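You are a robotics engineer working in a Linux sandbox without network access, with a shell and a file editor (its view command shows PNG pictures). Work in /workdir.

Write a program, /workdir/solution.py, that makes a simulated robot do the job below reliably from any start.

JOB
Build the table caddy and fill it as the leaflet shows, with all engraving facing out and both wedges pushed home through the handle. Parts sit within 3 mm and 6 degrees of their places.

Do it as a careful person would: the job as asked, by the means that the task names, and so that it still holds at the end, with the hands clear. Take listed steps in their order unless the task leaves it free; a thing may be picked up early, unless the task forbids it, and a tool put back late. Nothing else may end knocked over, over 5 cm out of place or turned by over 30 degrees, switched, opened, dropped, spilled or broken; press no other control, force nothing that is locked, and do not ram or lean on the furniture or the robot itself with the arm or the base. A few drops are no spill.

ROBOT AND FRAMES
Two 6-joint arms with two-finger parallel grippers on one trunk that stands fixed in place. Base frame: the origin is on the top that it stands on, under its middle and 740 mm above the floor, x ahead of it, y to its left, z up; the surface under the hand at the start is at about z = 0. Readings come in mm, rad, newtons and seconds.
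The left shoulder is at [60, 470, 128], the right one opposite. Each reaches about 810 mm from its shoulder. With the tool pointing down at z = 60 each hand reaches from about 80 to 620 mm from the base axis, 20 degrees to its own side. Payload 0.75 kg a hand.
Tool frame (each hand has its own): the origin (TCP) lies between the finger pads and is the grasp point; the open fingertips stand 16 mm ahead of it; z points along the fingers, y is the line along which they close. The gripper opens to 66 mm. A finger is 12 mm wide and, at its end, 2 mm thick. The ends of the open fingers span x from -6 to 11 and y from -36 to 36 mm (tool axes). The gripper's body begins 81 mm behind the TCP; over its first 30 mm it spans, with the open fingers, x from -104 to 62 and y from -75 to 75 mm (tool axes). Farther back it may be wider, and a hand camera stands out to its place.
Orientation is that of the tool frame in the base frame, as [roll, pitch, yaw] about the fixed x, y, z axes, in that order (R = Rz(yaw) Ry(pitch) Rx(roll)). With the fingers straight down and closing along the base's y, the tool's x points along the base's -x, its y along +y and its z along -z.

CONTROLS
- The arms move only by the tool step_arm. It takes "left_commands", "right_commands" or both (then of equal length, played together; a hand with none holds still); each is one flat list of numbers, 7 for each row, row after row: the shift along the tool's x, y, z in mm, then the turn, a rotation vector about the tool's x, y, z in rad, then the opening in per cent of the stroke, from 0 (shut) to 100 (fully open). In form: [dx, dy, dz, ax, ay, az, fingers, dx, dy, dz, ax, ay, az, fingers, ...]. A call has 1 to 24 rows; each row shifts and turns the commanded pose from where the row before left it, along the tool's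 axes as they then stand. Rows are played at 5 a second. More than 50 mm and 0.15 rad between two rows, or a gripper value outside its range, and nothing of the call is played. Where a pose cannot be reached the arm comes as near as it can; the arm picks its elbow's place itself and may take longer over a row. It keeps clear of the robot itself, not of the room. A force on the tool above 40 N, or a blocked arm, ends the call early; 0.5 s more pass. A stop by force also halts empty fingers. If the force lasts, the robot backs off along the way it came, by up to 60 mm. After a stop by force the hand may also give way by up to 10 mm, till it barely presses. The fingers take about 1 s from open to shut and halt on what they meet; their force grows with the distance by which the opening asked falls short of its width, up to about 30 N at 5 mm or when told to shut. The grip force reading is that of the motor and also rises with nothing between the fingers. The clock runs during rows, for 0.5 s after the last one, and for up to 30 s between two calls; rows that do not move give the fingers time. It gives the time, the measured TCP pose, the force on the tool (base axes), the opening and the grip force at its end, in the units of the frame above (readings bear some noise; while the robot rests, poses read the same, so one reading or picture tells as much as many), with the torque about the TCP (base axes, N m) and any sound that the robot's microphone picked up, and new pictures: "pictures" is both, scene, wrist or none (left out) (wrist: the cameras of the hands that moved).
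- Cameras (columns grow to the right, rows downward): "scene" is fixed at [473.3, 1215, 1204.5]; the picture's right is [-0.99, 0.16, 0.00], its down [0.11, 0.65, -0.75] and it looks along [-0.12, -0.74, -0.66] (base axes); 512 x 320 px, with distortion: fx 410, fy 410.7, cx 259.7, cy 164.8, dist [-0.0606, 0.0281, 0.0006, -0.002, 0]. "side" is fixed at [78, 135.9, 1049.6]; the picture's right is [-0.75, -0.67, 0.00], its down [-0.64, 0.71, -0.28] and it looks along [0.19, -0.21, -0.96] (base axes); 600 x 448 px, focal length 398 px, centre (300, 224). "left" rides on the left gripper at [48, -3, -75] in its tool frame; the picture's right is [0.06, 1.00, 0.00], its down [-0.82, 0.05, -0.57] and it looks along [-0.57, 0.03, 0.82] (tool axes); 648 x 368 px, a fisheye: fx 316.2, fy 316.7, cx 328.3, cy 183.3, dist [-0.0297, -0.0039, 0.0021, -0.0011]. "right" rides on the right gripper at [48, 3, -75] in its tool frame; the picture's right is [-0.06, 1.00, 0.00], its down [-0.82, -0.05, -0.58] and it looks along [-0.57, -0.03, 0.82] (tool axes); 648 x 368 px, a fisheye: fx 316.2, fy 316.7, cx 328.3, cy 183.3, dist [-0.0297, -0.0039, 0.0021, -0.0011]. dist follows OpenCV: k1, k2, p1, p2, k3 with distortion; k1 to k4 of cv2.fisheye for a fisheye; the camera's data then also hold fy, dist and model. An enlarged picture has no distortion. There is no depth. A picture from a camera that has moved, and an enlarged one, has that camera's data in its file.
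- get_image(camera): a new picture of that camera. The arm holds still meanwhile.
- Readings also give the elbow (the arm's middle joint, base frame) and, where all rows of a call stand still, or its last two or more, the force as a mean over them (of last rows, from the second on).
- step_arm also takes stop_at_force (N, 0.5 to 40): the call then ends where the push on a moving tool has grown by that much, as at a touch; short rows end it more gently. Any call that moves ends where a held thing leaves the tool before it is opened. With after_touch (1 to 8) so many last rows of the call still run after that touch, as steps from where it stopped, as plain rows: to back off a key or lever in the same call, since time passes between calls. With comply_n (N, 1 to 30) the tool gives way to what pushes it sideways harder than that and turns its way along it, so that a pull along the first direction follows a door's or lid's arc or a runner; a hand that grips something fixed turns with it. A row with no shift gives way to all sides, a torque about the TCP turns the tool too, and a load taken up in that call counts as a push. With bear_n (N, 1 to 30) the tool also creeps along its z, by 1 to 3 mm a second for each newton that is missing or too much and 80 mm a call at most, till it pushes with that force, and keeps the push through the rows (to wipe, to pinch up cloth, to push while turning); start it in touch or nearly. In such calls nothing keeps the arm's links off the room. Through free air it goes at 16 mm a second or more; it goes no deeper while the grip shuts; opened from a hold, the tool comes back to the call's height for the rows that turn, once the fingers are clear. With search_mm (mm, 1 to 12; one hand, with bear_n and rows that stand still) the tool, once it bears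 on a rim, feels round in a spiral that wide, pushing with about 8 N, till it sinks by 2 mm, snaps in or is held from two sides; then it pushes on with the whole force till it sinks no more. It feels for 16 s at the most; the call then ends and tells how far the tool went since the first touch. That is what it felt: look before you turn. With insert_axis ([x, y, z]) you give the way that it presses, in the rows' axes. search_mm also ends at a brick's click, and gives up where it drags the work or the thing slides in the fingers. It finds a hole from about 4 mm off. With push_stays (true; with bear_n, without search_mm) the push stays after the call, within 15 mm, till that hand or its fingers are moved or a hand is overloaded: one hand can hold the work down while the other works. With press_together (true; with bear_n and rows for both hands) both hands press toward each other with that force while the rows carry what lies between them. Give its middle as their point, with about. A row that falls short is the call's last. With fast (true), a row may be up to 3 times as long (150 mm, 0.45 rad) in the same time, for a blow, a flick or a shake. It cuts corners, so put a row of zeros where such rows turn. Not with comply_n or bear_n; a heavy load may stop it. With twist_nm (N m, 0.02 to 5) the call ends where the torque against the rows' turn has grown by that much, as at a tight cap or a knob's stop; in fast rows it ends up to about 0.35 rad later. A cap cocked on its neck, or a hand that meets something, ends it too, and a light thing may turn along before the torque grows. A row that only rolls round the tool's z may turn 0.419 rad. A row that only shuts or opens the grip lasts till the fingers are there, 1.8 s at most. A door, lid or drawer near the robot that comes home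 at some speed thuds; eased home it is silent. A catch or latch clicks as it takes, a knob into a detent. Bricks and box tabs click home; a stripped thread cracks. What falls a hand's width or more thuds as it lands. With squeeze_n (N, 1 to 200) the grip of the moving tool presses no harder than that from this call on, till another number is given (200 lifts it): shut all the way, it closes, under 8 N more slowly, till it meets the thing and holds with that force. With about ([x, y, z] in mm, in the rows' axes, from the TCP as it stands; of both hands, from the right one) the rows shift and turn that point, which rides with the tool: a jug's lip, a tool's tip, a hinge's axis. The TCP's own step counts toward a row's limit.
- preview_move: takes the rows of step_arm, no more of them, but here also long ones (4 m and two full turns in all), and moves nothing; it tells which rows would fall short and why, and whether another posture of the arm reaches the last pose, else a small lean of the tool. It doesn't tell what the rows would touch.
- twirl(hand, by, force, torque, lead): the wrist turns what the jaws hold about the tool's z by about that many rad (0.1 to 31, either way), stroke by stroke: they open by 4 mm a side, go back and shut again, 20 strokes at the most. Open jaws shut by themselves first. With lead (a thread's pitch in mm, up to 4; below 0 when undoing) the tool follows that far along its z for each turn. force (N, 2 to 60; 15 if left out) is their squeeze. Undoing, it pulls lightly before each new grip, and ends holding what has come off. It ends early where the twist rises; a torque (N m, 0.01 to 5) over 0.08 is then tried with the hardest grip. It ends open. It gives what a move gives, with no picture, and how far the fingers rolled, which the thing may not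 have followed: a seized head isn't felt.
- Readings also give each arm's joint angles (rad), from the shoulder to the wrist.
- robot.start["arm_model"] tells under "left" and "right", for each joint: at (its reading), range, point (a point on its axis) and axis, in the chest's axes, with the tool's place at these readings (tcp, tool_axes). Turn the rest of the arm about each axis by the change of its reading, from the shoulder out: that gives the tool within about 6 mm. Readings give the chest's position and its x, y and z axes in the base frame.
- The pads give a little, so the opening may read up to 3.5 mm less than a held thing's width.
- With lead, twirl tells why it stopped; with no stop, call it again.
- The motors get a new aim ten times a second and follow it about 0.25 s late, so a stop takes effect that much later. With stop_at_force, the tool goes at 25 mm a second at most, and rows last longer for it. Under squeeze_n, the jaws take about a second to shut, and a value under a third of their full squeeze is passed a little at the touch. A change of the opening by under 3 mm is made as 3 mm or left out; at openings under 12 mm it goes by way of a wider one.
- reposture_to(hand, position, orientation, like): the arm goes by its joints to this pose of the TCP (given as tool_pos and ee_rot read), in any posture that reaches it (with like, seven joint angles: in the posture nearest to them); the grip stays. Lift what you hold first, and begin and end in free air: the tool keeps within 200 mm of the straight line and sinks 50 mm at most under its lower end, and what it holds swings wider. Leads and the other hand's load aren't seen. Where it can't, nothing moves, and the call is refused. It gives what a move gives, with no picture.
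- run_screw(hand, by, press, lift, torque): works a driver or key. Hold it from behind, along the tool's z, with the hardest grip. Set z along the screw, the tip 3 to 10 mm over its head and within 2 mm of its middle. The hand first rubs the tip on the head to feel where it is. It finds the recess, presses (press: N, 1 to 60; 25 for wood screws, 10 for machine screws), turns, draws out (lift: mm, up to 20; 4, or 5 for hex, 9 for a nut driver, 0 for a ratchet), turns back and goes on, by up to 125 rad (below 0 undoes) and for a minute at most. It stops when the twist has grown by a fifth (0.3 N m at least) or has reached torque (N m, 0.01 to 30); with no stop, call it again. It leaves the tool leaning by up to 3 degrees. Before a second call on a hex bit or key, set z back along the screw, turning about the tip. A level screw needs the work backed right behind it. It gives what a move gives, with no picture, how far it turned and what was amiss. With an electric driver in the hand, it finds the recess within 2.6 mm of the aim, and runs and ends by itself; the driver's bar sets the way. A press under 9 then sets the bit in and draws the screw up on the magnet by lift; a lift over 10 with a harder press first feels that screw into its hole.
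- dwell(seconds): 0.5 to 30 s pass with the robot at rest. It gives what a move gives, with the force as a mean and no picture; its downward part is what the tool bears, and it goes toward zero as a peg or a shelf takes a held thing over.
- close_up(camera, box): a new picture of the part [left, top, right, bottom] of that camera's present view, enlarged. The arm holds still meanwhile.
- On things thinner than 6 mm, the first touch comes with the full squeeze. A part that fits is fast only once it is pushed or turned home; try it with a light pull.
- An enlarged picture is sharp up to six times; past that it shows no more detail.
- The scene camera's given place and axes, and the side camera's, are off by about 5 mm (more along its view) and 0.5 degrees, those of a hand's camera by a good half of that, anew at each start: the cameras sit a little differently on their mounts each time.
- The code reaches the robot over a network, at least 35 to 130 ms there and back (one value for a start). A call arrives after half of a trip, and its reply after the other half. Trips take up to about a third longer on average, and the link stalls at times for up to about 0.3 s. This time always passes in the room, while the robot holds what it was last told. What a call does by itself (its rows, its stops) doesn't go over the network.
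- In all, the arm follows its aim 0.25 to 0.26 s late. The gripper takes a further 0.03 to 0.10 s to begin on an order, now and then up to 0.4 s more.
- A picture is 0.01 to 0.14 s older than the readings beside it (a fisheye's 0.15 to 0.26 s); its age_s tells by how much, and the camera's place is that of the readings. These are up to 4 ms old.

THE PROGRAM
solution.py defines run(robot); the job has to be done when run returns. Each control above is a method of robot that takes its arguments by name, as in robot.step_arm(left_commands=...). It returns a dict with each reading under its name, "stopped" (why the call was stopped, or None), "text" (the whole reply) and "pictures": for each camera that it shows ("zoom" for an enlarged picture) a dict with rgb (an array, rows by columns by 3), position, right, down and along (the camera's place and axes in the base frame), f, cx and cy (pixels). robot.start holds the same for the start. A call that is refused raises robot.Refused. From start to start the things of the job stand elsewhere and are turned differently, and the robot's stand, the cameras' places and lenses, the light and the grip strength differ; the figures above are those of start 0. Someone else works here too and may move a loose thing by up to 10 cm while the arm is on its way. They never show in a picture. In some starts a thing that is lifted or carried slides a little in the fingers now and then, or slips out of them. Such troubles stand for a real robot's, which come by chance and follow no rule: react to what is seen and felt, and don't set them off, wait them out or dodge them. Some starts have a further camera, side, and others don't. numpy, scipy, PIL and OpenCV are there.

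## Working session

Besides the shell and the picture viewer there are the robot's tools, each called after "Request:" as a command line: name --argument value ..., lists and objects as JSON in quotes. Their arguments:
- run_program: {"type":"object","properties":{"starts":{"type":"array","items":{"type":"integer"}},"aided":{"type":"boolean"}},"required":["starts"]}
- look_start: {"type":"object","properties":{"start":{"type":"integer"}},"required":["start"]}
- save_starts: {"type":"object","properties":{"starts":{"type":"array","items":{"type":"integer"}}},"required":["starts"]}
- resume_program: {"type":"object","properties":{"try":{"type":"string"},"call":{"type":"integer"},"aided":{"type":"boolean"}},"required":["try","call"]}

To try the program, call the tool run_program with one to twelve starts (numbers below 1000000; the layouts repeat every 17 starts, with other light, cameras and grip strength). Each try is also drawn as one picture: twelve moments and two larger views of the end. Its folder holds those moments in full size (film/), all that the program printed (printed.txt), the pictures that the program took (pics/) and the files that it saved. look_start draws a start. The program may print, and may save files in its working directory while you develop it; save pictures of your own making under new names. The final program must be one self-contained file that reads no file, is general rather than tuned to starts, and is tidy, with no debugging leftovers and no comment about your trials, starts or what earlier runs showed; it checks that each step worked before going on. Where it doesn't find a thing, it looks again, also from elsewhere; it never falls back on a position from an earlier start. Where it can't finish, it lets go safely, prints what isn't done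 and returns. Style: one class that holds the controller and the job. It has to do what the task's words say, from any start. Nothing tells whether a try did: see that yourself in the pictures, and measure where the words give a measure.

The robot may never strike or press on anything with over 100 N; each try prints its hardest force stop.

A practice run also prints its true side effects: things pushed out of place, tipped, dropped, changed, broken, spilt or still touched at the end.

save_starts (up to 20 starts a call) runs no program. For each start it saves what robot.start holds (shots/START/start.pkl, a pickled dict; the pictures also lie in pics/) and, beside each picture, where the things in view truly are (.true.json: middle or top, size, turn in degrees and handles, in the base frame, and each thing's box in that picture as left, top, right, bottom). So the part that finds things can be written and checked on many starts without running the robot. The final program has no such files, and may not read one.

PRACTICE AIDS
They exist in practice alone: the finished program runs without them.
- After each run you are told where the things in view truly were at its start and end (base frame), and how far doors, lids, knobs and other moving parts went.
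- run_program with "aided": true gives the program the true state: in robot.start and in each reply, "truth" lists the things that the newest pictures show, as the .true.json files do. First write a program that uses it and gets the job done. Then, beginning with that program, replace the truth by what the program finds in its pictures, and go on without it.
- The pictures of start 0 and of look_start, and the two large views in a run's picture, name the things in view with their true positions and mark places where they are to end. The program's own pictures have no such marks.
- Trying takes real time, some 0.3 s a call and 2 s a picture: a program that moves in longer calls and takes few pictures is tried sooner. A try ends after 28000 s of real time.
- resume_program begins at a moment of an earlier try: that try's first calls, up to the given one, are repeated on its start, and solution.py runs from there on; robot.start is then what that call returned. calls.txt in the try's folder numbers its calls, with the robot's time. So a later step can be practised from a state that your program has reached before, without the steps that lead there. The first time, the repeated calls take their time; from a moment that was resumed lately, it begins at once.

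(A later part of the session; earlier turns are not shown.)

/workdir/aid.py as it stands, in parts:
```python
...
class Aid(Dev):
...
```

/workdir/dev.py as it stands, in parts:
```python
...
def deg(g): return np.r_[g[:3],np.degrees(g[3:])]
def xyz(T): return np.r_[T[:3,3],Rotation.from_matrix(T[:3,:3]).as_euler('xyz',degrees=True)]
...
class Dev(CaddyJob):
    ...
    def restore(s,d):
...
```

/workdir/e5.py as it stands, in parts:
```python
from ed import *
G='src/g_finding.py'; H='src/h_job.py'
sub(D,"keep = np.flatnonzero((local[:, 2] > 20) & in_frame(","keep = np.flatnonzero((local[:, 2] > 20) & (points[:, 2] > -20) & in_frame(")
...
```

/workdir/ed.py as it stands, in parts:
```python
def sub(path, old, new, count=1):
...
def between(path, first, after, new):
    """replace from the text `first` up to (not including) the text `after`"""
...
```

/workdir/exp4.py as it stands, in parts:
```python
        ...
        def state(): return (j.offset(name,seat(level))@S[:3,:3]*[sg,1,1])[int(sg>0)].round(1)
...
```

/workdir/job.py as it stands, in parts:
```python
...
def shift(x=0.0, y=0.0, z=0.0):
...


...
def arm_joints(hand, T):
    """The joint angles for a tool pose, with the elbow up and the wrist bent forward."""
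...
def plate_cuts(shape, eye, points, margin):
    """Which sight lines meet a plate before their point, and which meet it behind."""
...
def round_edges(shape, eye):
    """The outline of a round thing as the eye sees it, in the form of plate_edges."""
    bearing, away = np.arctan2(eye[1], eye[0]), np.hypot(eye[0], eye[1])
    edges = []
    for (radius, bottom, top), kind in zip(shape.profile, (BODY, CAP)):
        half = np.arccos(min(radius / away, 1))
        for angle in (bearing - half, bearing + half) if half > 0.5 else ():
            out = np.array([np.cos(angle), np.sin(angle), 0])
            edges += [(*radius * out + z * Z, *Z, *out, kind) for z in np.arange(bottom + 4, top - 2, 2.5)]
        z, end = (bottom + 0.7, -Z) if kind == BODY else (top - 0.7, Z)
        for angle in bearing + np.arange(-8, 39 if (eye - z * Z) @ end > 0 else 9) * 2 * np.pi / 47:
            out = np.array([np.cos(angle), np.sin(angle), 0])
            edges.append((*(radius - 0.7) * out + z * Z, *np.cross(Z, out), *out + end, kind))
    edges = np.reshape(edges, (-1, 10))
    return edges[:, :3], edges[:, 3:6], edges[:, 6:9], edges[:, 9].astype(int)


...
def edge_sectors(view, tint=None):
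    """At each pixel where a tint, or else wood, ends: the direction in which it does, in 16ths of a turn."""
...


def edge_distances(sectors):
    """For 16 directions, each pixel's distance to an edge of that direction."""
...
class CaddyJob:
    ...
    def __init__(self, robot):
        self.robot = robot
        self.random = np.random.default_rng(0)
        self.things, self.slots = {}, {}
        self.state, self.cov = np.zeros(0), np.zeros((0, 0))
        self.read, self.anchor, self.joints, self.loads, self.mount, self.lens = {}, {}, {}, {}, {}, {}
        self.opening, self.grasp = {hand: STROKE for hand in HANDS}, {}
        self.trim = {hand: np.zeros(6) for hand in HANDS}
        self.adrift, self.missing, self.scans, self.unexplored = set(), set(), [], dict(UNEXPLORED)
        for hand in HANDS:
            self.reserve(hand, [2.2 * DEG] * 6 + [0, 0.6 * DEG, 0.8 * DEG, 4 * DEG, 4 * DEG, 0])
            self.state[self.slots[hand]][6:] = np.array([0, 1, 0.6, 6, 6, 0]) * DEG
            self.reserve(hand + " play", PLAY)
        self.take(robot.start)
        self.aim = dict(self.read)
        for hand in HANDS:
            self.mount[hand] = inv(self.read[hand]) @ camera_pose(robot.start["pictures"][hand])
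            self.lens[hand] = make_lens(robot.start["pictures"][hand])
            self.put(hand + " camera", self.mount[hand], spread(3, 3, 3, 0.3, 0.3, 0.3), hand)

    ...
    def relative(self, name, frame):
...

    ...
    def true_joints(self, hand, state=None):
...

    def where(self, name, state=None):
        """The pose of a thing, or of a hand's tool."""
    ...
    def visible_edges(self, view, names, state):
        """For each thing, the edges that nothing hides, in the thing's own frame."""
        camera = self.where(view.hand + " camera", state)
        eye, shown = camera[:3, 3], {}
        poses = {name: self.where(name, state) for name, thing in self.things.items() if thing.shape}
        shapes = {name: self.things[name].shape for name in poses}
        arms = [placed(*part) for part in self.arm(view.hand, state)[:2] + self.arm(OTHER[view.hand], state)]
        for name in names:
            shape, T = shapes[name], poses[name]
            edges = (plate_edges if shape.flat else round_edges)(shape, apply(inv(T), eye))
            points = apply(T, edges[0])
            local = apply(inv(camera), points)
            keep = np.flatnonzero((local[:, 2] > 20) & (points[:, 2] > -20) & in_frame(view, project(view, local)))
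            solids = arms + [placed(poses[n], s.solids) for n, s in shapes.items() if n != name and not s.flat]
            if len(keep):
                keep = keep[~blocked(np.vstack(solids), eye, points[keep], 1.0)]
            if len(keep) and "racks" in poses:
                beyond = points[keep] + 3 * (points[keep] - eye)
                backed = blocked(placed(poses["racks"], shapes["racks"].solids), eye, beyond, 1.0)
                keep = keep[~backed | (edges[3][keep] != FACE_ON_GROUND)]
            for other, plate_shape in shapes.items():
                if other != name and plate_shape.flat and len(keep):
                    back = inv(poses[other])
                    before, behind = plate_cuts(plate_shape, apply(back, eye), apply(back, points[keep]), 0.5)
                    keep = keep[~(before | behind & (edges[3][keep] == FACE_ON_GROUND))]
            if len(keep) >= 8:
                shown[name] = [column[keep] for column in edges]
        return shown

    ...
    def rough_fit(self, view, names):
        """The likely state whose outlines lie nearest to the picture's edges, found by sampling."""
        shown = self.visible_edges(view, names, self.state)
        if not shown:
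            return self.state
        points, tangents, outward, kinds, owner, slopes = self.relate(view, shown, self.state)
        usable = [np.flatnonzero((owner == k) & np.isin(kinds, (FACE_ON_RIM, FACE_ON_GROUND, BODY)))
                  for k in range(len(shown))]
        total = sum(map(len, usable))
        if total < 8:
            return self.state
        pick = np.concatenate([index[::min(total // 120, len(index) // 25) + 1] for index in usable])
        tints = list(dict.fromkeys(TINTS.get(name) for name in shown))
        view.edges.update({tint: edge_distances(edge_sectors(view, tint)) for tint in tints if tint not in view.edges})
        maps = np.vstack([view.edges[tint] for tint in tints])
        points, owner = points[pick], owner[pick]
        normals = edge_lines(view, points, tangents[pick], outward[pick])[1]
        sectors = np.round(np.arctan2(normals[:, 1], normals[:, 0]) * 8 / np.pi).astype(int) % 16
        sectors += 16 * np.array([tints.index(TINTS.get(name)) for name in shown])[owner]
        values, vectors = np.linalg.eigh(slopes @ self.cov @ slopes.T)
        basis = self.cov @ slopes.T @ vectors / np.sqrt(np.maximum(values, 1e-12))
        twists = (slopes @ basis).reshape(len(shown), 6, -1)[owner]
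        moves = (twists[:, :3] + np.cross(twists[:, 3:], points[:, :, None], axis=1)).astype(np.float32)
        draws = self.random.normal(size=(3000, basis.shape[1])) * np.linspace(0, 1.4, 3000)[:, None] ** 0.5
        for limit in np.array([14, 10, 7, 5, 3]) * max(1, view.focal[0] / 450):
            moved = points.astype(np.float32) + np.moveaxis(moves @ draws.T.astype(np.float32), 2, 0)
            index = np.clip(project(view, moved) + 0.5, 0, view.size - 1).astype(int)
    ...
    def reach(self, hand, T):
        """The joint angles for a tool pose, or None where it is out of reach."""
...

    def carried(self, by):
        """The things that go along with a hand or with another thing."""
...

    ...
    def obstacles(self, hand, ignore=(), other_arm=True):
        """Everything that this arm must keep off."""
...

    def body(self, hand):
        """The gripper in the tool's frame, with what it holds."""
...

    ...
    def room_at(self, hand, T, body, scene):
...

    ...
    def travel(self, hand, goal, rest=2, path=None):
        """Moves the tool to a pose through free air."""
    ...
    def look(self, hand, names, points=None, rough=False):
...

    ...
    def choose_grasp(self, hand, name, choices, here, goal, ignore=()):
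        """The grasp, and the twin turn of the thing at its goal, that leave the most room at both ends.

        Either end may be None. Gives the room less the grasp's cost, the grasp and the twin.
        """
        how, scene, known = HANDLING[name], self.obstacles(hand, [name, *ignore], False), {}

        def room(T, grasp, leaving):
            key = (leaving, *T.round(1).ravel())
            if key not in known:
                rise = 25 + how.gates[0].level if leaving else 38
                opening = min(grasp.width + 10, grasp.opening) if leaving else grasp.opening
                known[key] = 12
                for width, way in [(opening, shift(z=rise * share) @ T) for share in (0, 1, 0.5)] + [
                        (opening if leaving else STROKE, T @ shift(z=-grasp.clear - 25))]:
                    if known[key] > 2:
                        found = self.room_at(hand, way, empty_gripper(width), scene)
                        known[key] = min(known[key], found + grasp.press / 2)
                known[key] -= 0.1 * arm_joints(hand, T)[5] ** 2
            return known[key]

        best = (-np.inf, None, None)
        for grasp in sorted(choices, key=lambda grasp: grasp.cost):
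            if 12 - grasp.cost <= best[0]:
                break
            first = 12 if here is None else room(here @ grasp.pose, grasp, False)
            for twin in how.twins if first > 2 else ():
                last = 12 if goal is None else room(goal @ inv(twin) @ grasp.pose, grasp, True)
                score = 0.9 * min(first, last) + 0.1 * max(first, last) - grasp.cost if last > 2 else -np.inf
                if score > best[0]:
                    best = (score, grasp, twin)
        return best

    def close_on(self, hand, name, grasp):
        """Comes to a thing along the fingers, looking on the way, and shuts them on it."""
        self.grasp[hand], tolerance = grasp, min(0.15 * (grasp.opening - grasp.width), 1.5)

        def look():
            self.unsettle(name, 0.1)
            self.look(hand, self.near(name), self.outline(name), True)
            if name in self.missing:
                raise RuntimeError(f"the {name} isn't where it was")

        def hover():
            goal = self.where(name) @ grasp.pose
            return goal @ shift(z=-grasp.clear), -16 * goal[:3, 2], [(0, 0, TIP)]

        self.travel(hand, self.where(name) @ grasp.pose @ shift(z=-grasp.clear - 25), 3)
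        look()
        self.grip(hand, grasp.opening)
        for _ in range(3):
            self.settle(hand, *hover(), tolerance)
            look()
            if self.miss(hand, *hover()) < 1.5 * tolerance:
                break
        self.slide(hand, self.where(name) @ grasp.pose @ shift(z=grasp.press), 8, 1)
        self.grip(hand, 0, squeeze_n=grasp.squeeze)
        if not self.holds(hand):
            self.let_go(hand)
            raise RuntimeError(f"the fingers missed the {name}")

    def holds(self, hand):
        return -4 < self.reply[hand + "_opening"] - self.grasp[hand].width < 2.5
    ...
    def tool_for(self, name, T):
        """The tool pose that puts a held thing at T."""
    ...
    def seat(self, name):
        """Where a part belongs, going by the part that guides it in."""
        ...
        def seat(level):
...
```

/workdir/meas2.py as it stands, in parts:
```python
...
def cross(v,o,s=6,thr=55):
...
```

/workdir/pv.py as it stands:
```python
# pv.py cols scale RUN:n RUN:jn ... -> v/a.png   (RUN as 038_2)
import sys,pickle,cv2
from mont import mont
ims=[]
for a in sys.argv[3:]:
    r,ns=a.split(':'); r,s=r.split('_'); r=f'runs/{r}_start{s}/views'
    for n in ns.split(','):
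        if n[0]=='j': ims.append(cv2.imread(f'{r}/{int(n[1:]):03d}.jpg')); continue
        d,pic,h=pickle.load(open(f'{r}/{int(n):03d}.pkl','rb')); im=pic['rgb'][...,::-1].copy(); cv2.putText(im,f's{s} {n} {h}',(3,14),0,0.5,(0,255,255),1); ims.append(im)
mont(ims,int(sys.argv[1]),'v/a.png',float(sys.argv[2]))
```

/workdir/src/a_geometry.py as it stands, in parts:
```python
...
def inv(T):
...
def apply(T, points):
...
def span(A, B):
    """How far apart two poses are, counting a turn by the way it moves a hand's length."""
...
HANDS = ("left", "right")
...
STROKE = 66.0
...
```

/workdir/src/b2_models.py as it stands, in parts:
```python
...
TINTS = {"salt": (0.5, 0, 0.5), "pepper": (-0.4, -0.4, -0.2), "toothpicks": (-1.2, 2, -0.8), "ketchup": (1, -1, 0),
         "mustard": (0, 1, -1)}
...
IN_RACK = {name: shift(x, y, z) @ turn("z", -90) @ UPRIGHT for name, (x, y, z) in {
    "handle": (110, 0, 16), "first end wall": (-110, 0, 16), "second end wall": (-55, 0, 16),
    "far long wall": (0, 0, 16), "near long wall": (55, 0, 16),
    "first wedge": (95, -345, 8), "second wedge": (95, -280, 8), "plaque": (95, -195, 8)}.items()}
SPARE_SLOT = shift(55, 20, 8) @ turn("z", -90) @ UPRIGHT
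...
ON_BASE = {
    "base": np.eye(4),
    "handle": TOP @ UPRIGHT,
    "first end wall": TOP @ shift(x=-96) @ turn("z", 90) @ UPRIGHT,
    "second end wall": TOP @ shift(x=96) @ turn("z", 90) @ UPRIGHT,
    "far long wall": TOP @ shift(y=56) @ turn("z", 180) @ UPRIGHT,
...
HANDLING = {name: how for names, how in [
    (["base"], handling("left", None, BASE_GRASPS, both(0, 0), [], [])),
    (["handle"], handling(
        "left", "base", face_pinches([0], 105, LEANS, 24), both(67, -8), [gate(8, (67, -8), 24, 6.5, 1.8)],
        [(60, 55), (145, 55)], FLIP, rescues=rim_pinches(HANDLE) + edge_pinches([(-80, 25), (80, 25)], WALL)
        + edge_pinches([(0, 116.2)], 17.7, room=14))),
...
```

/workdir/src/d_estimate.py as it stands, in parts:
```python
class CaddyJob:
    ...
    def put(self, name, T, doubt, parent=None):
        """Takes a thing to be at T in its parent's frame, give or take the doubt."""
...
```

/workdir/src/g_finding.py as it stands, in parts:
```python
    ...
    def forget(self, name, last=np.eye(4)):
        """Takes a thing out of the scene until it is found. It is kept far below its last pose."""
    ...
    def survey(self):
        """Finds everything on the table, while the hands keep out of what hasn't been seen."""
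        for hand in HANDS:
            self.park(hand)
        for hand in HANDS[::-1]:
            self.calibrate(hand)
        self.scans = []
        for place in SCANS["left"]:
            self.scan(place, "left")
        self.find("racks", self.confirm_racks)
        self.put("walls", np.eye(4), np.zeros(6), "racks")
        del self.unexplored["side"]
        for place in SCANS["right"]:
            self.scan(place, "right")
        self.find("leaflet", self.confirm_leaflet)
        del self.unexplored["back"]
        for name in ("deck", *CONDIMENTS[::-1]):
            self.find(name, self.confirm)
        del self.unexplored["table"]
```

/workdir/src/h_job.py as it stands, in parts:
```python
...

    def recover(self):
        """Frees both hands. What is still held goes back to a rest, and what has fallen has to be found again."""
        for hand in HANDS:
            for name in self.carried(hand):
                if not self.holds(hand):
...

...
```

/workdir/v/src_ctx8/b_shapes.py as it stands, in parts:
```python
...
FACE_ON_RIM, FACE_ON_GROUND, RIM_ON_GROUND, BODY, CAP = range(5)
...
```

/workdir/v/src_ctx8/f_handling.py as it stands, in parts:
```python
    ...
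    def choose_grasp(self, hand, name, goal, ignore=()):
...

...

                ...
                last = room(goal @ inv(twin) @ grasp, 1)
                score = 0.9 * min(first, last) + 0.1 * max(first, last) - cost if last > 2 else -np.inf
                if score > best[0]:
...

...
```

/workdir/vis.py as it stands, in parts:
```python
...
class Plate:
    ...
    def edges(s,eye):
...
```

View /workdir/v/a.png

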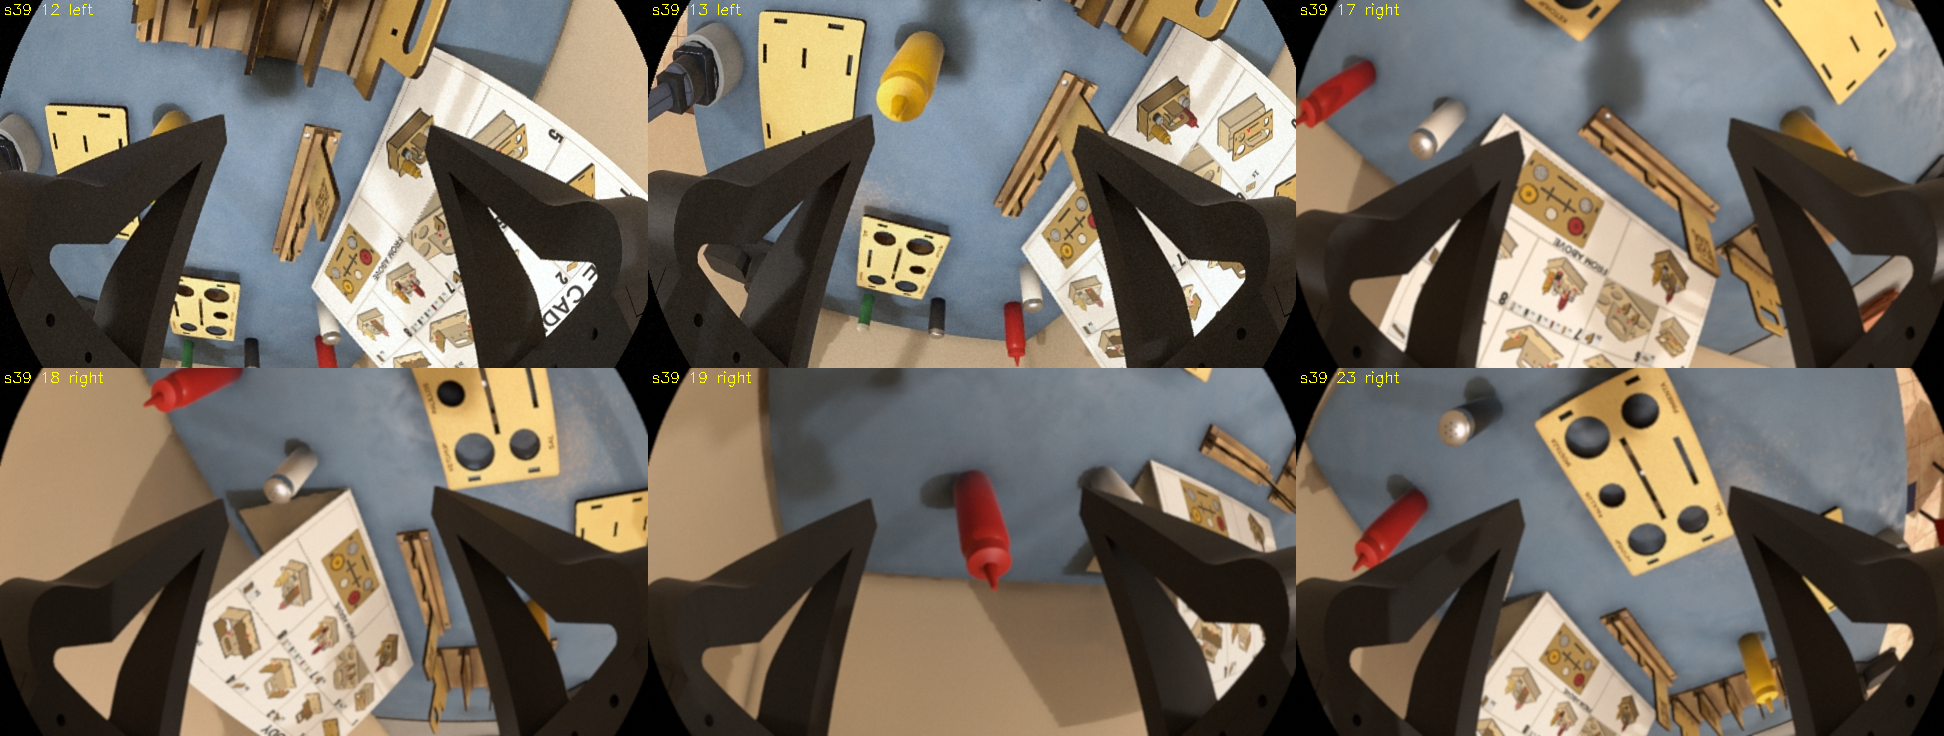

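```bash
cd /workdir && cat > t7.py <<'E'
from aid import *
j=Aid.__new__(Aid); j.restore('/workdir/runs/041_start39/mark_trouble784.pkl'); j.robot=None; j.logf=sys.stdout
name='salt'; hand='right'; how=HANDLING[name]
goal=j.tool_for(name,j.seat(name)@shift(*(how.gates[0].level + 25) * how.back))
print(np.degrees(arm_joints(hand,goal)),j.reach(hand,goal),np.degrees(j.true_joints(hand)),np.degrees(j.state[j.slots[hand]][:6]))
print(deg(gap(j.relative(name,hand),inv(j.grasp[hand].pose))), xyz(j.relative(name,hand)))
print(j.room_at(hand,goal,j.body(hand),j.obstacles(hand)))
E
python3 t7.py; grep -v "fit \|  run \|watch\|miss" runs/041_start43/log.txt | grep "ENTER\|SINK\|vs place" | grep "first end\|wedge\|salt" | cut -c1-170;  grep "ENTER\|SINK" runs/041_start38/log.txt | grep "wedge" | cut -c1-170; grep "ENTER\|SINK" runs/041_start40/log.txt | grep "pepper" | cut -c1-170
```

```text
[  66.31   49.53   22.11   -0.03  108.7  -151.74] None [-12.88  -0.45 113.89   0.64  68.12 -53.32] [ 0.75 -0.02  0.04 -1.4   0.07  2.52]
[-0.16 -0.14 -0.6   0.21 -0.25 -0.  ] [   2.28    0.     81.4   179.79   -0.25 -140.  ]
-inf
[391] ENTER first end wall 8 -6.5 False [ 0.4  1.2 -0.9 -1.4  1.8  9.8] F [3.7, -8.4, 11.4]
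[416] ENTER first end wall 8 6.5 False [ 2.3 -4.3  7.1  2.9 -4.1  1. ] F [-3.0, 7.9, 5.1]
[446] ENTER first end wall 8 -6.5 False [ 0.8  0.9 -0.4 -2.2  1.3  9.3] F [2.6, -6.4, 9.8]
[496] ENTER first end wall 8 6.5 False [ 1.7 -0.3  7.   2.3 -0.   0.5] F [-3.1, 9.5, 6.0]
[523] ENTER first end wall 8 -6.5 False [ 0.5  0.8 -1.5 -2.3  1.   8.4] F [2.0, -3.6, 8.7]
[556] ENTER first end wall 8 6.5 False [0.6 1.9 5.7 0.5 2.  0.3] F [-3.3, 9.4, 5.4]
[584] ENTER first end wall 8 -6.5 True [ 0.5 -0.8 -5.9 -0.8 -0.4  4.6] F [2.9, -6.5, 1.2]
[591] SINK first end wall 0 True [-0.3  1.1 -0.4 -0.5  1.1 -0.3] F [-2.5, 6.1, 5.2] base [ 214.   23. -170.]
[601] first end wall vs place [-0.4 -0.1  0.1  0.  -0.2  0. ]
[1230] ENTER second wedge 20 -0.0 True [ 1.1 -5.2 -0.8  1.2 -5.2 -0.8] F [-2.6, 5.6, 2.6]
[1232] SINK second wedge 14 True [ 0.2 -1.7 -0.9  0.3 -1.5 -1.2] F [-0.7, 6.1, 1.3] base [ 209.   22. -168.]
[1236] SINK second wedge 0 True [-0.1  0.1 -0.1 -0.2  0.6 -1. ] F [-0.9, 5.2, 2.1] base [ 209.   22. -168.]
[1248] second wedge vs place [ 1.  -1.  -0.4  0.6 -0.3  2. ]
[1351] ENTER first wedge 20 -0.0 False [ 0.7  1.  -1.6 -0.1  1.  -1.7] F [-2.3, 8.1, 0.4]
[1368] ENTER first wedge 20 0.0 False [ 0.9  1.6 -1.9  0.   1.6 -2.1] F [-2.0, 7.3, 0.5]
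[1379] ENTER first wedge 20 -0.0 False [ 1.   1.4 -0.8  0.1  1.3 -0.7] F [-1.3, 8.3, 0.1]
[1397] ENTER first wedge 20 0.0 False [ 1.1  1.  -1.1  0.3  1.2 -1.5] F [-2.7, 7.6, 0.1]
[1430] ENTER first wedge 20 -0.0 True [-0.1 -4.3 -1.1 -0.2 -4.1 -1.4] F [-2.8, 4.3, 0.0]
[1433] SINK first wedge 14 True [-0.5 -0.6 -1.  -0.6 -0.7 -0.9] F [-1.8, 4.7, -0.9] base [ 216.   11. -176.]
[1437] SINK first wedge 0 True [-0.4  0.2 -1.3 -0.4  0.2 -1.3] F [-2.4, 4.1, 0.5] base [ 216.   12. -176.]
[1448] first wedge vs place [ 1.3 -0.5  0.  -1.2  0.1 -0.4]
[1562] ENTER salt 55.6 0.0 True [ 1.4  0.5 -6.9] F [-0.9, -1.9, 1.3]
[1564] SINK salt 49.6 False [ 1.4  0.8 -8.1] F [0.8, 3.6, 0.9] base [ 217.   12. -176.]
[1584] ENTER salt 55.6 -0.0 True [ 1.1 -0.9 -7.2] F [-2.0, -7.0, 0.0]
[1587] SINK salt 49.6 True [ 1.4  0.9 -1.5] F [0.7, 2.2, 2.9] base [ 217.   12. -176.]
[1599] SINK salt 0 True [ 0.2 -0.3  1.6] F [0.2, 2.9, 10.0] base [ 217.   12. -176.]
[1619] salt vs place [-0.1  0.7  1.5  1.  -1.2  0.1]
[1037] ENTER second wedge 20 -0.0 False [ 1.2  0.1 -0.5  1.5  0.4 -1. ] F [-3.2, 12.4, 7.3]
[1074] ENTER second wedge 20 0.0 False [ 1.8 -0.1 -0.5  1.9  0.3 -1. ] F [-1.3, 10.6, 3.9]
[1119] ENTER second wedge 20 -0.0 True [-0.1 -5.7 -0.4  0.  -5.7 -0.4] F [-2.0, 5.4, -0.4]
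[1121] SINK second wedge 14 True [-0.1 -2.2 -0.6  0.  -1.9 -1. ] F [-1.1, 4.8, 0.5] base [219.   4. 180.]
[1125] SINK second wedge 0 True [-0.3 -0.  -0.4 -0.2  0.1 -0.5] F [-3.1, 7.9, 2.3] base [ 218.    3. -180.]
[1214] ENTER first wedge 20 -0.0 False [ 2.2  0.2 -0.9  1.9  0.5 -1.4] F [-3.2, 10.0, 5.5]
[1260] ENTER first wedge 20 0.0 False [ 1.9  0.4 -1.1  1.1  0.8 -1.6] F [-3.4, 7.1, -0.6]
[1289] ENTER first wedge 20 -0.0 False [ 1.9  0.2 -1.5  1.2  0.5 -1.9] F [-2.6, 8.5, 3.3]
[1304] ENTER first wedge 20 0.0 True [-0.7 -5.6 -0.5 -0.7 -5.4 -0.8] F [-2.9, 5.3, 0.0]
[1307] SINK first wedge 14 True [-0.5 -1.7 -0.7 -0.5 -1.6 -0.8] F [-2.5, 4.6, -0.5] base [222.  -4. 175.]
[1311] SINK first wedge 0 True [-0.4 -0.5 -0.4 -0.2 -0.2 -0.9] F [-3.0, 8.6, 2.6] base [222.  -5. 175.]
[1496] ENTER pepper 55.6 0.0 False [-4.2  2.5 -1.1] F [-2.5, -10.2, -2.6]
[1533] ENTER pepper 55.6 -0.0 False [ 4.6 -4.5 -0.1] F [1.3, 4.1, 4.3]
[1560] ENTER pepper 55.6 0.0 True [-1.8  0.2 -4.3] F [-2.2, -10.1, -2.3]
[1564] SINK pepper 49.6 True [ 0.6 -1.  -3. ] F [-2.2, -8.4, -1.9] base [ 223.   18. -178.]
[1574] SINK pepper 0 True [1.5 0.3 0.1] F [1.0, 3.5, 6.7] base [ 223.   19. -178.]
```

```bash
cd /workdir && awk -F'[][]' '$2>=1425 && $2<=1535' runs/041_start40/log.txt | grep -v "watch" | sed 's/{.*pepper/pepper/; s/  */ /g' | cut -c1-170 | head -70; grep -h "GRASP right" runs/041*/log.txt | grep -v "none" | sed 's/  */ /g; s/ w .* q / q /; s/ z \[.*//' | uniq | sort -k4,4 -s | cut -d' ' -f4- | head -50
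```

```text
[1427] fit 251 left rough {'base': (1.0, 90), 'handle': (0.9, 64), 'first wedge': (1.0, 38), 'second wedge': (0.93, 14), 'deck': (0.92, 338)} 0.49s
[1427] CHECK base 0 True [222.1 18. 5. ] n [-0.01 -0. 1. ]
[1427] GRASP right pepper 10.0 w 34 at [-0. 0. 66.] q [27. 29. 76. -0. 75. 35.] [ 80. 36. 62. -0. 82. -62.] z [ 0. -0. -1.] [ 0. 0. -1.] 0.7s
[1435] fit 252 right rough pepper': (0.67, 124)} 0.19s
[1435] fit 252 right rough pepper': (0.72, 124)} 0.09s
[1439] run right err [-1.77 0.99 -5.85] [-0.45 0.61 0.06] q [ 0.25 0.51 0.3 -0.12 -0.06 0.2 ] F [-1.9, 0.2, 1.8]
[1439] miss 2.12
[1442] run right err [-0.85 -1.01 -2.23] [-0.24 0.47 -0.02] q [-0.06 0.21 0.09 0. 0.22 -0.05] F [-3.1, -0.5, 0.8]
[1442] miss 1.45
[1442] fit 253 right rough pepper': (0.72, 124)} 0.22s
[1442] fit 253 right rough pepper': (0.73, 124)} 0.10s
[1442] miss 2.12
[1447] SEIZED right pepper opening 32.8
[1448] MARK held_pepper call 777
[1467] fit 254 right rough pepper': (0.96, 123)} 0.51s
[1467] fit 255 left rough pepper': (0.38, 80)} 0.70s
[1467] fit 255 left rough pepper': (0.99, 81)} 0.36s
[1480] fit 256 right pepper': (0.83, 123)} 0.12s
[1480] fit 257 left pepper': (0.88, 113)} 0.26s
[1484] run right err [-1.75 -0.16 -6.6 ] [-0.84 0.21 -0.27] q [0.16 0.62 0.18 0.07 0.07 0.44] F [0.3, 3.0, 3.2]
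[1484] miss 2.24
[1487] run right err [ 0.04 -0.26 1.32] [ 0.02 -0.19 0.24] q [ 0.06 -0.11 -0.06 -0.19 0.11 -0.19] F [-0.6, 0.6, 2.1]
[1487] miss 0.48
[1487] fit 258 right pepper': (0.88, 123)} 0.16s
[1487] fit 259 left pepper': (0.87, 111)} 0.21s
[1487] miss 1.51
[1490] run right err [0.43 0.14 1.39] [ 0.2 -0.09 0.23] q [-0.02 -0.13 -0.03 -0.05 -0.04 -0.26] F [-1.2, 0.6, 2.2]
[1490] miss 0.6
[1490] fit 260 right pepper': (0.9, 123)} 0.15s
[1490] fit 261 left pepper': (0.87, 112)} 0.31s
[1490] miss 1.93
[1494] run right err [-0.37 -0.43 -1.23] [ 0.08 -0.34 0.12] q [ 0.15 -0.29 0.75 -0.32 -0.6 0.02] F [0.3, 2.6, 1.8]
[1494] miss 0.41
[1494] fit 262 right pepper': (0.88, 123)} 0.13s
[1494] fit 263 left pepper': (0.86, 112)} 0.21s
[1494] miss 1.85
[1496] fit 264 right rough pepper': (0.94, 122)} 0.59s
[1496] fit 265 left rough pepper': (0.76, 111)} 0.65s
[1496] fit 265 left rough pepper': (0.79, 102)} 0.38s
[1496] ENTER pepper 55.6 0.0 False [-4.2 2.5 -1.1] F [-2.5, -10.2, -2.6]
[1501] run right err [-1.17 -0.01 0.74] [ 0.17 -0.12 0.19] q [ 0.16 -0.25 0.3 -0.1 -0.24 -0.02] F [-0.9, -2.1, 1.0]
[1501] miss 1.01
[1504] run right err [-0.46 0.71 -0.46] [ 0.01 -0.15 0.18] q [ 0.12 0.13 -0.15 -0.15 -0.03 -0.07] F [-0.5, 1.9, 1.0]
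[1504] miss 0.82
[1506] run right err [0.24 0.31 0.55] [ 0.08 -0.06 -0.04] q [-0. 0.03 -0.15 -0.04 0.04 0.04] F [-0.1, -0.4, 1.7]
[1506] miss 0.47
[1506] fit 266 right pepper': (0.97, 122)} 0.12s
[1506] fit 267 left pepper': (0.63, 110)} 0.22s
[1506] fit 267 left rough pepper': (0.75, 111)} 0.73s
[1506] miss 3.43
[1511] run right err [ 0.36 -0.07 0.85] [ 0. 0.03 -0.16] q [-0.05 0.04 -0.23 0.04 0.21 0.09] F [-0.5, 0.6, 1.8]
[1511] miss 0.34
[1511] fit 268 right pepper': (0.92, 124)} 0.14s
[1511] fit 269 left pepper': (0.62, 111)} 0.27s
[1511] fit 269 left rough pepper': (0.77, 111)} 0.67s
[1511] miss 5.7
[1515] run right err [-0.31 0.47 -2.15] [-0.2 0.13 -0.02] q [ 0. 0.33 -0.19 0.1 0.07 0.02] F [-0.1, 3.3, 1.8]
[1515] miss 0.71
[1518] run right err [ 1.08 -0.75 -1.06] [0.02 0.04 0.01] q [-0.14 -0.28 0.7 0.04 -0.45 -0.09] F [-0.9, -0.5, -0.3]
[1518] miss 1.2
[1520] run right err [ 0.48 -2.56 -1.69] [-0.42 0. 0.02] q [-0.07 -0.44 1.15 -0.05 -0.3 -0.06] F [-0.8, -9.8, -3.5]
[1520] miss 3.03
[1523] run right err [-0.4 1.89 0.88] [ 0.04 0.16 -0.04] q [ 0.01 0.71 -1.47 0.16 0.75 -0.02] F [-0.8, -7.9, -2.5]
[1523] miss 1.94
[1526] run right err [0.48 2.06 3.39] [ 0.77 -0.08 0.12] q [-0.03 -0.05 -0.59 0.02 -0.14 -0.13] F [-0.7, -0.2, 2.2]
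[1526] miss 2.87
[1529] run right err [-0.12 0.86 1.37] [ 0.29 0.13 -0.01] q [-0.04 0.04 -0.36 0.16 0.05 -0.01] F [-0.2, -0.1, 1.3]
[1529] miss 1.17
[1529] fit 270 right pepper': (0.86, 124)} 0.11s
[1529] fit 271 left pepper': (0.62, 111)} 0.25s
deck 9.7 q [ 30. 12. 113. -0. 55. -60.] [69. 24. 85. -0. 71. 70.]
deck 9.8 q [ 45. -1. 128. -13. 44. -22.] [69. 25. 84. 0. 71. 69.]
deck 9.7 q [ 29. 12. 113. 0. 55. -60.] [69. 22. 88. 0. 70. 71.]
deck 9.6 q [ 31. 11. 114. -0. 55. -59.] [70. 23. 88. -0. 70. 71.]
deck 9.8 q [ 31. 11. 114. -0. 55. -60.] [69. 24. 85. -0. 71. 67.]
deck 9.6 q [ 36. 3. 125. -0. 52. -53.] [70. 25. 83. -0. 72. 57.]
ketchup 11.9 q [ 69. -9. 127. 0. 62. -8.] [ 63. 32. 66. -0. 81. -62.]
ketchup 11.8 q [36. 23. 85. 0. 73. 11.] [ 63. 35. 63. 0. 83. -56.]
ketchup 11.9 q [38. 27. 77. 0. 76. 8.] [ 62. 28. 74. 0. 78. -52.]
ketchup 11.9 q [ 7. 38. 58. 0. 83. 4.] [ 64. 31. 69. -0. 80. -54.]
ketchup 11.5 q [ 60. 46. 45. -0. 90. 136.] [ -4. 10. 104. 0. 66. -4.]
ketchup 11.9 q [22. 15. 97. -0. 68. 6.] [ 64. 33. 65. -0. 82. -60.]
mustard 12.0 q [34. 22. 85. -0. 72. -9.] [77. 21. 85. -0. 73. 12.]
mustard 12.0 q [ 24. 17. 94. 0. 69. -10.] [78. 25. 78. 0. 76. 18.]
mustard 9.8 q [ -7. 14. 100. -17. 70. -73.] [ 81. 12. 100. -8. 54. -149.]
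mustard 11.2 q [68. 43. 50. 1. 79. -8.] [-7. 16. 96. 1. 61. -7.]
mustard 12.0 q [-6. 20. 88. 0. 71. -7.] [79. 23. 81. -0. 75. 21.]
mustard 9.0 q [62. 43. 54. 2. 53. -4.] [ 10. 3. 118. 10. 29. -18.]
mustard 12.0 q [41. 16. 94. -0. 69. -8.] [78. 23. 83. -0. 75. 14.]
pepper 9.8 q [21. 40. 57. 0. 83. 25.] [ 79. 32. 69. -0. 79. -66.]
pepper 9.8 q [14. 26. 82. 0. 72. 6.] [ 79. 37. 60. 0. 83. -61.]
pepper 8.9 q [ 18. 47. 44. 0. 89. 115.] [ 79. 33. 67. 0. 80. -56.]
pepper 9.9 q [ 6. 8. 109. 0. 63. -8.] [ 80. 36. 63. -0. 81. -58.]
pepper 10.0 q [27. 29. 76. -0. 75. 35.] [ 80. 36. 62. -0. 82. -62.]
pepper 9.7 q [ -4. -19. 139. 0. 60. -3.] [ 80. 34. 66. -0. 80. -64.]
salt 8.4 q [ 8. -32. 148. -2. 55. 12.] [67. 39. 58. -3. 76. 22.]
salt 7.9 q [ -7. -45. 155. -0. 62. 1.] [67. 42. 52. -4. 79. 28.]
salt 9.7 q [ 3. 16. 98. -0. 67. 9.] [64. 41. 53. 0. 86. 30.]
salt -1.3 q [ 15. 20. 103. 56. 31. -81.] [-21. -15. 149. 78. 15. -93.]
salt 9.4 q [-12. 1. 117. 0. 61. -53.] [ 66. 44. 49. -0. 88. -152.]
salt 9.4 q [-12. 1. 118. 0. 61. -12.] [ 66. 44. 49. -0. 88. -152.]
salt 7.9 q [ 2. -42. 154. -1. 60. 5.] [68. 41. 53. -4. 78. 26.]
salt 7.1 q [-15. -18. 138. -8. 62. -66.] [ 68. 39. 58. -4. 76. -156.]
toothpicks 4.6 q [12. 17. 97. 3. 50. -9.] [ 65. 17. 94. 12. 56. -46.]
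toothpicks 4.7 q [-3. 20. 93. 1. 51. -4.] [ 66. 19. 91. 11. 56. -38.]
toothpicks 5.6 q [-24. -35. 151. 1. 48. -2.] [ 66. 15. 98. 10. 53. -33.]
toothpicks 5.7 q [ -6. -31. 149. 4. 46. -13.] [ 67. 17. 95. 10. 54. -35.]
toothpicks 4.5 q [ -9. -1. 122. -18. 63. -72.] [ 69. 17. 95. 4. 52. 164.]
toothpicks 4.5 q [ -9. -1. 122. -18. 63. -72.] [ 69. 17. 95. 4. 52. 164.]
toothpicks 4.5 q [ -9. -1. 122. -18. 63. -72.] [ 69. 17. 95. 4. 52. 164.]
toothpicks 4.5 q [ -9. -1. 122. -18. 63. -72.] [ 69. 17. 95. 4. 52. 164.]
toothpicks 4.5 q [ -9. -1. 122. -18. 63. -72.] [ 69. 17. 95. 4. 52. 164.]
toothpicks 4.5 q [ -9. -1. 122. -18. 63. -72.] [ 69. 17. 95. 4. 52. 164.]
toothpicks 5.9 q [ 6. -14. 136. -1. 42. 2.] [ 69. 17. 95. 5. 53. -18.]
```

```bash
cd /workdir && python3 pv.py 3 0.9 041_40:j262,j263,j265,j266,j267,j269
```

```text
(no output)
```

View /workdir/v/a.png

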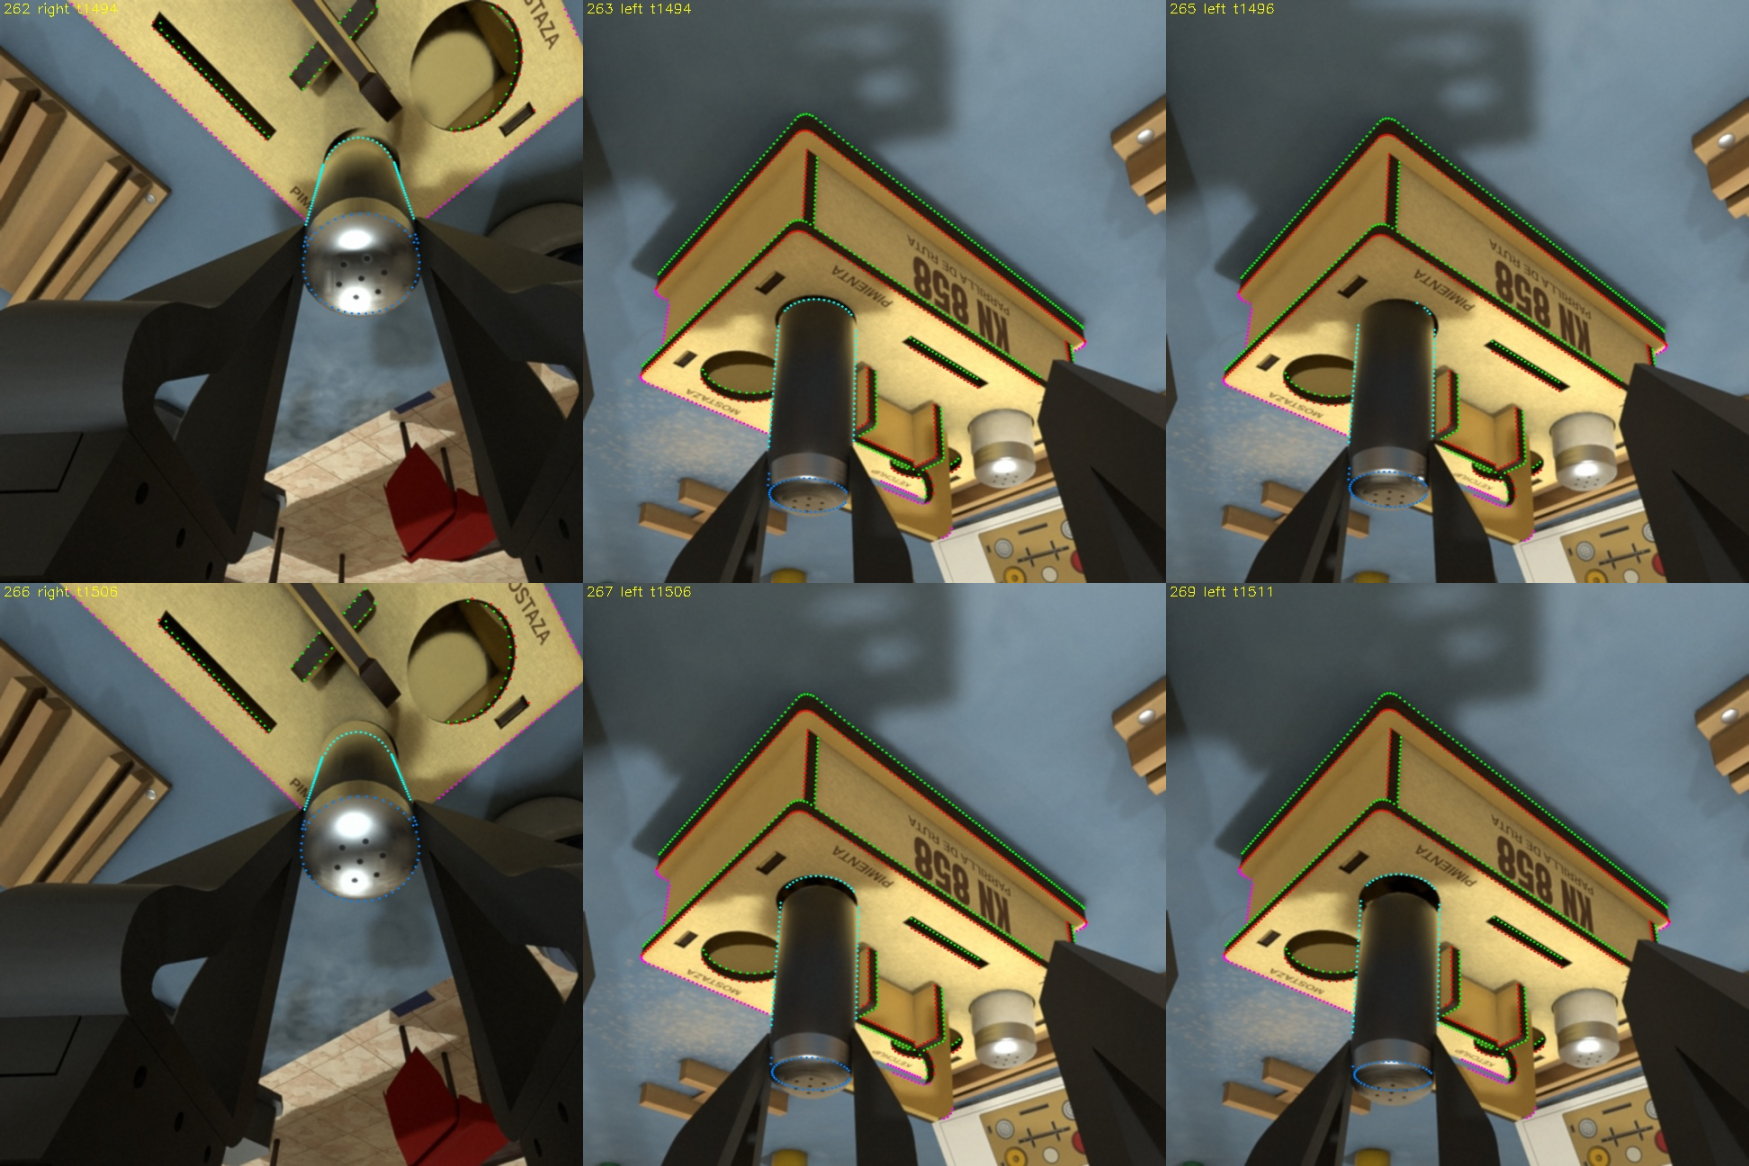

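```bash
cd /workdir && grep -n "def span" -A5 src/a_geometry.py; cat > e1.py <<'E'
from ed import *
G='src/g_finding.py'; H='src/h_job.py'
# A: the foot of a round thing is hidden when it is seen along its axis
sub(M,'''        for angle in bearing + np.arange(-8, 39 if (eye - z * Z) @ end > 0 else 9) * 2 * np.pi / 47:
            out = np.array([np.cos(angle), np.sin(angle), 0])
            edges.append((*(radius - 0.7) * out + z * Z, *np.cross(Z, out), *out + end, kind))
''','''        for angle in np.arange(47) * 2 * np.pi / 47:
            out = np.array([np.cos(angle), np.sin(angle), 0])
            if (eye - z * Z) @ end > 0 or eye @ out > max(radius + 4, away / 2.2):
                edges.append((*(radius - 0.7) * out + z * Z, *np.cross(Z, out), *out + end, kind))
''')
sub(D,'''        usable = [np.flatnonzero((owner == k) & np.isin(kinds, (FACE_ON_RIM, FACE_ON_GROUND, BODY)))
                  for k in range(len(shown))]
''','''        usable = [np.flatnonzero((owner == k) & np.isin(kinds, (FACE_ON_RIM, FACE_ON_GROUND, BODY)))
                  for k in range(len(shown))]
        tints = [TINTS.get(name) if len(index) > 12 else None for name, index in zip(shown, usable)]
        usable = [index if len(index) > 12 else np.flatnonzero((owner == k) & (kinds != RIM_ON_GROUND))
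                  for k, index in enumerate(usable)]
''')
sub(D,'''        tints = list(dict.fromkeys(TINTS.get(name) for name in shown))
        view.edges.update({tint: edge_distances(edge_sectors(view, tint)) for tint in tints if tint not in view.edges})
        maps = np.vstack([view.edges[tint] for tint in tints])
''','''        view.edges.update({tint: edge_distances(edge_sectors(view, tint)) for tint in set(tints) - set(view.edges)})
        maps = np.vstack(list(view.edges.values()))
''')
sub(D,'''np.array([tints.index(TINTS.get(name)) for name in shown])[owner]''','''np.array([list(view.edges).index(tint) for tint in tints])[owner]''')
sub(D,'''                    back = inv(poses[other])
                    before, behind = plate_cuts(plate_shape, apply(back, eye), apply(back, points[keep]), 0.5)
                    keep = keep[~(before | behind & (edges[3][keep] == FACE_ON_GROUND))]
''','''                    sight = plate_shape, apply(inv(poses[other]), eye), apply(inv(poses[other]), points[keep])
                    before, behind = plate_cuts(*sight, 0.5)
                    lost = before | behind & (edges[3][keep] == FACE_ON_GROUND)
                    if name == "pepper":  # It is as dark as a plate's holes and rims.
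                        lost |= plate_cuts(*sight, 25)[1] & ~plate_cuts(*sight, -2)[1]
                    keep = keep[~lost]
''')
# B, E: grasps that failed, and a stretched arm
sub(D,'''        self.opening, self.grasp = {hand: STROKE for hand in HANDS}, {}
''','''        self.opening, self.grasp, self.snags = {hand: STROKE for hand in HANDS}, {}, []
''')
sub(F,'''                known[key] -= 0.1 * arm_joints(hand, T)[5] ** 2
''','''                q = arm_joints(hand, shift(z=rise) @ T)
                known[key] -= 0.1 * q[5] ** 2 + 30 * max(0.6 - q[2], 0)
''')
sub(F,'''            first = 12 if here is None else room(here @ grasp.pose, grasp, False)
''','''            first = 12 if here is None else room(here @ grasp.pose, grasp, False)
            cost = grasp.cost + 2 * sum(here is not None and span(T, here @ grasp.pose) < 45 for T in self.snags)
''')
sub(F,'''0.1 * max(first, last) - grasp.cost if''','''0.1 * max(first, last) - cost if''')
sub(F,'''        Either end may be None. Gives the room less the grasp's cost, the grasp and the twin.
''','''        Either end may be None. Grasps like those that have just failed cost more. Gives the room less the cost,
        the grasp and the twin.
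''')
sub(F,'''        self.travel(hand, self.where(name) @ grasp.pose @ shift(z=-grasp.clear - 25), 3)
        look()
''','''        self.snags.append(self.where(name) @ grasp.pose)
        self.travel(hand, self.snags[-1] @ shift(z=-grasp.clear - 25), 3)
        look()
''')
sub(F,'''            raise RuntimeError(f"the fingers missed the {name}")
''','''            raise RuntimeError(f"the fingers missed the {name}")
        self.snags.clear()
''')
# C: a thing that slips out over its rest
between(H,'''        for hand in HANDS:
            for name in self.carried(hand):
                if not self.holds(hand):''','''        for hand in HANDS:
            if self.opening[hand] == 0''','''        for hand in HANDS:
            for name in self.carried(hand):
                if not self.holds(hand):
                    self.lose(name)
''')
sub(H,'''    def recover(self):''','''    def lose(self, name):
        """Takes a thing that has left the fingers to be in a rest that it was close over, or else to have fallen."""
        how = HANDLING[name]
        rests = [("base", ON_BASE[name], how.gates[0].level / 2)]
        rests += [("racks", T, 12) for T in [IN_RACK.get(name), SPARE_SLOT if name == "plaque" else None] if T is not None]
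        for parent, T, way in rests:
            for twin in how.twins:
                if span(self.relative(name, parent) @ twin, T @ shift(*way * how.back)) < way + 25:
                    return self.put(name, T, np.zeros(6), parent)
        self.forget(name, self.where(name))

    def recover(self):''')
E
python3 e1.py; sed -n '/def lose/,/def put_back/p' src/h_job.py; cat ed.py
```

```text
71:def span(A, B):
72-    """How far apart two poses are, counting a turn by the way it moves a hand's length."""
73-    step = gap(A, B)
74-    return np.linalg.norm(step[:3]) + 150 * np.linalg.norm(step[3:])
75-
76-
    def lose(self, name):
        """Takes a thing that has left the fingers to be in a rest that it was close over, or else to have fallen."""
        how = HANDLING[name]
        rests = [("base", ON_BASE[name], how.gates[0].level / 2)]
        rests += [("racks", T, 12) for T in [IN_RACK.get(name), SPARE_SLOT if name == "plaque" else None] if T is not None]
        for parent, T, way in rests:
            for twin in how.twins:
                if span(self.relative(name, parent) @ twin, T @ shift(*way * how.back)) < way + 25:
                    return self.put(name, T, np.zeros(6), parent)
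        self.forget(name, self.where(name))

    def recover(self):
        """Frees both hands. What is still held goes back to a rest, and what has fallen has to be found again."""
        for hand in HANDS:
            for name in self.carried(hand):
                if not self.holds(hand):
                    self.lose(name)
        for hand in HANDS:
            if self.opening[hand] == 0 and not self.carried(hand):
                self.realign(hand)
                self.let_go(hand)
            elif self.clearance(hand, self.true_joints(hand), self.body(hand), self.obstacles(hand)) < MARGIN / 2:
                self.realign(hand)
                self.slide(hand, self.where(hand) @ shift(z=-30), 6)
        for name in self.carried("left") + self.carried("right"):
            self.put_back(name)

    def put_back(self, name):
def sub(path, old, new, count=1):
    path='/workdir/'+path
    s=open(path).read(); assert old in s, (path, old); open(path,'w').write(s.replace(old,new) if count==0 else s.replace(old,new,count))
def between(path, first, after, new):
    """replace from the text `first` up to (not including) the text `after`"""
    path='/workdir/'+path
    s=open(path).read(); a=s.index(first); b=s.index(after,a) if after else len(s); open(path,'w').write(s[:a]+new+s[b:])
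A,B,M,C,D,E,F='src/a_geometry.py src/b_shapes.py src/b2_models.py src/c_pictures.py src/d_estimate.py src/e_motion.py src/f_handling.py'.split()
```

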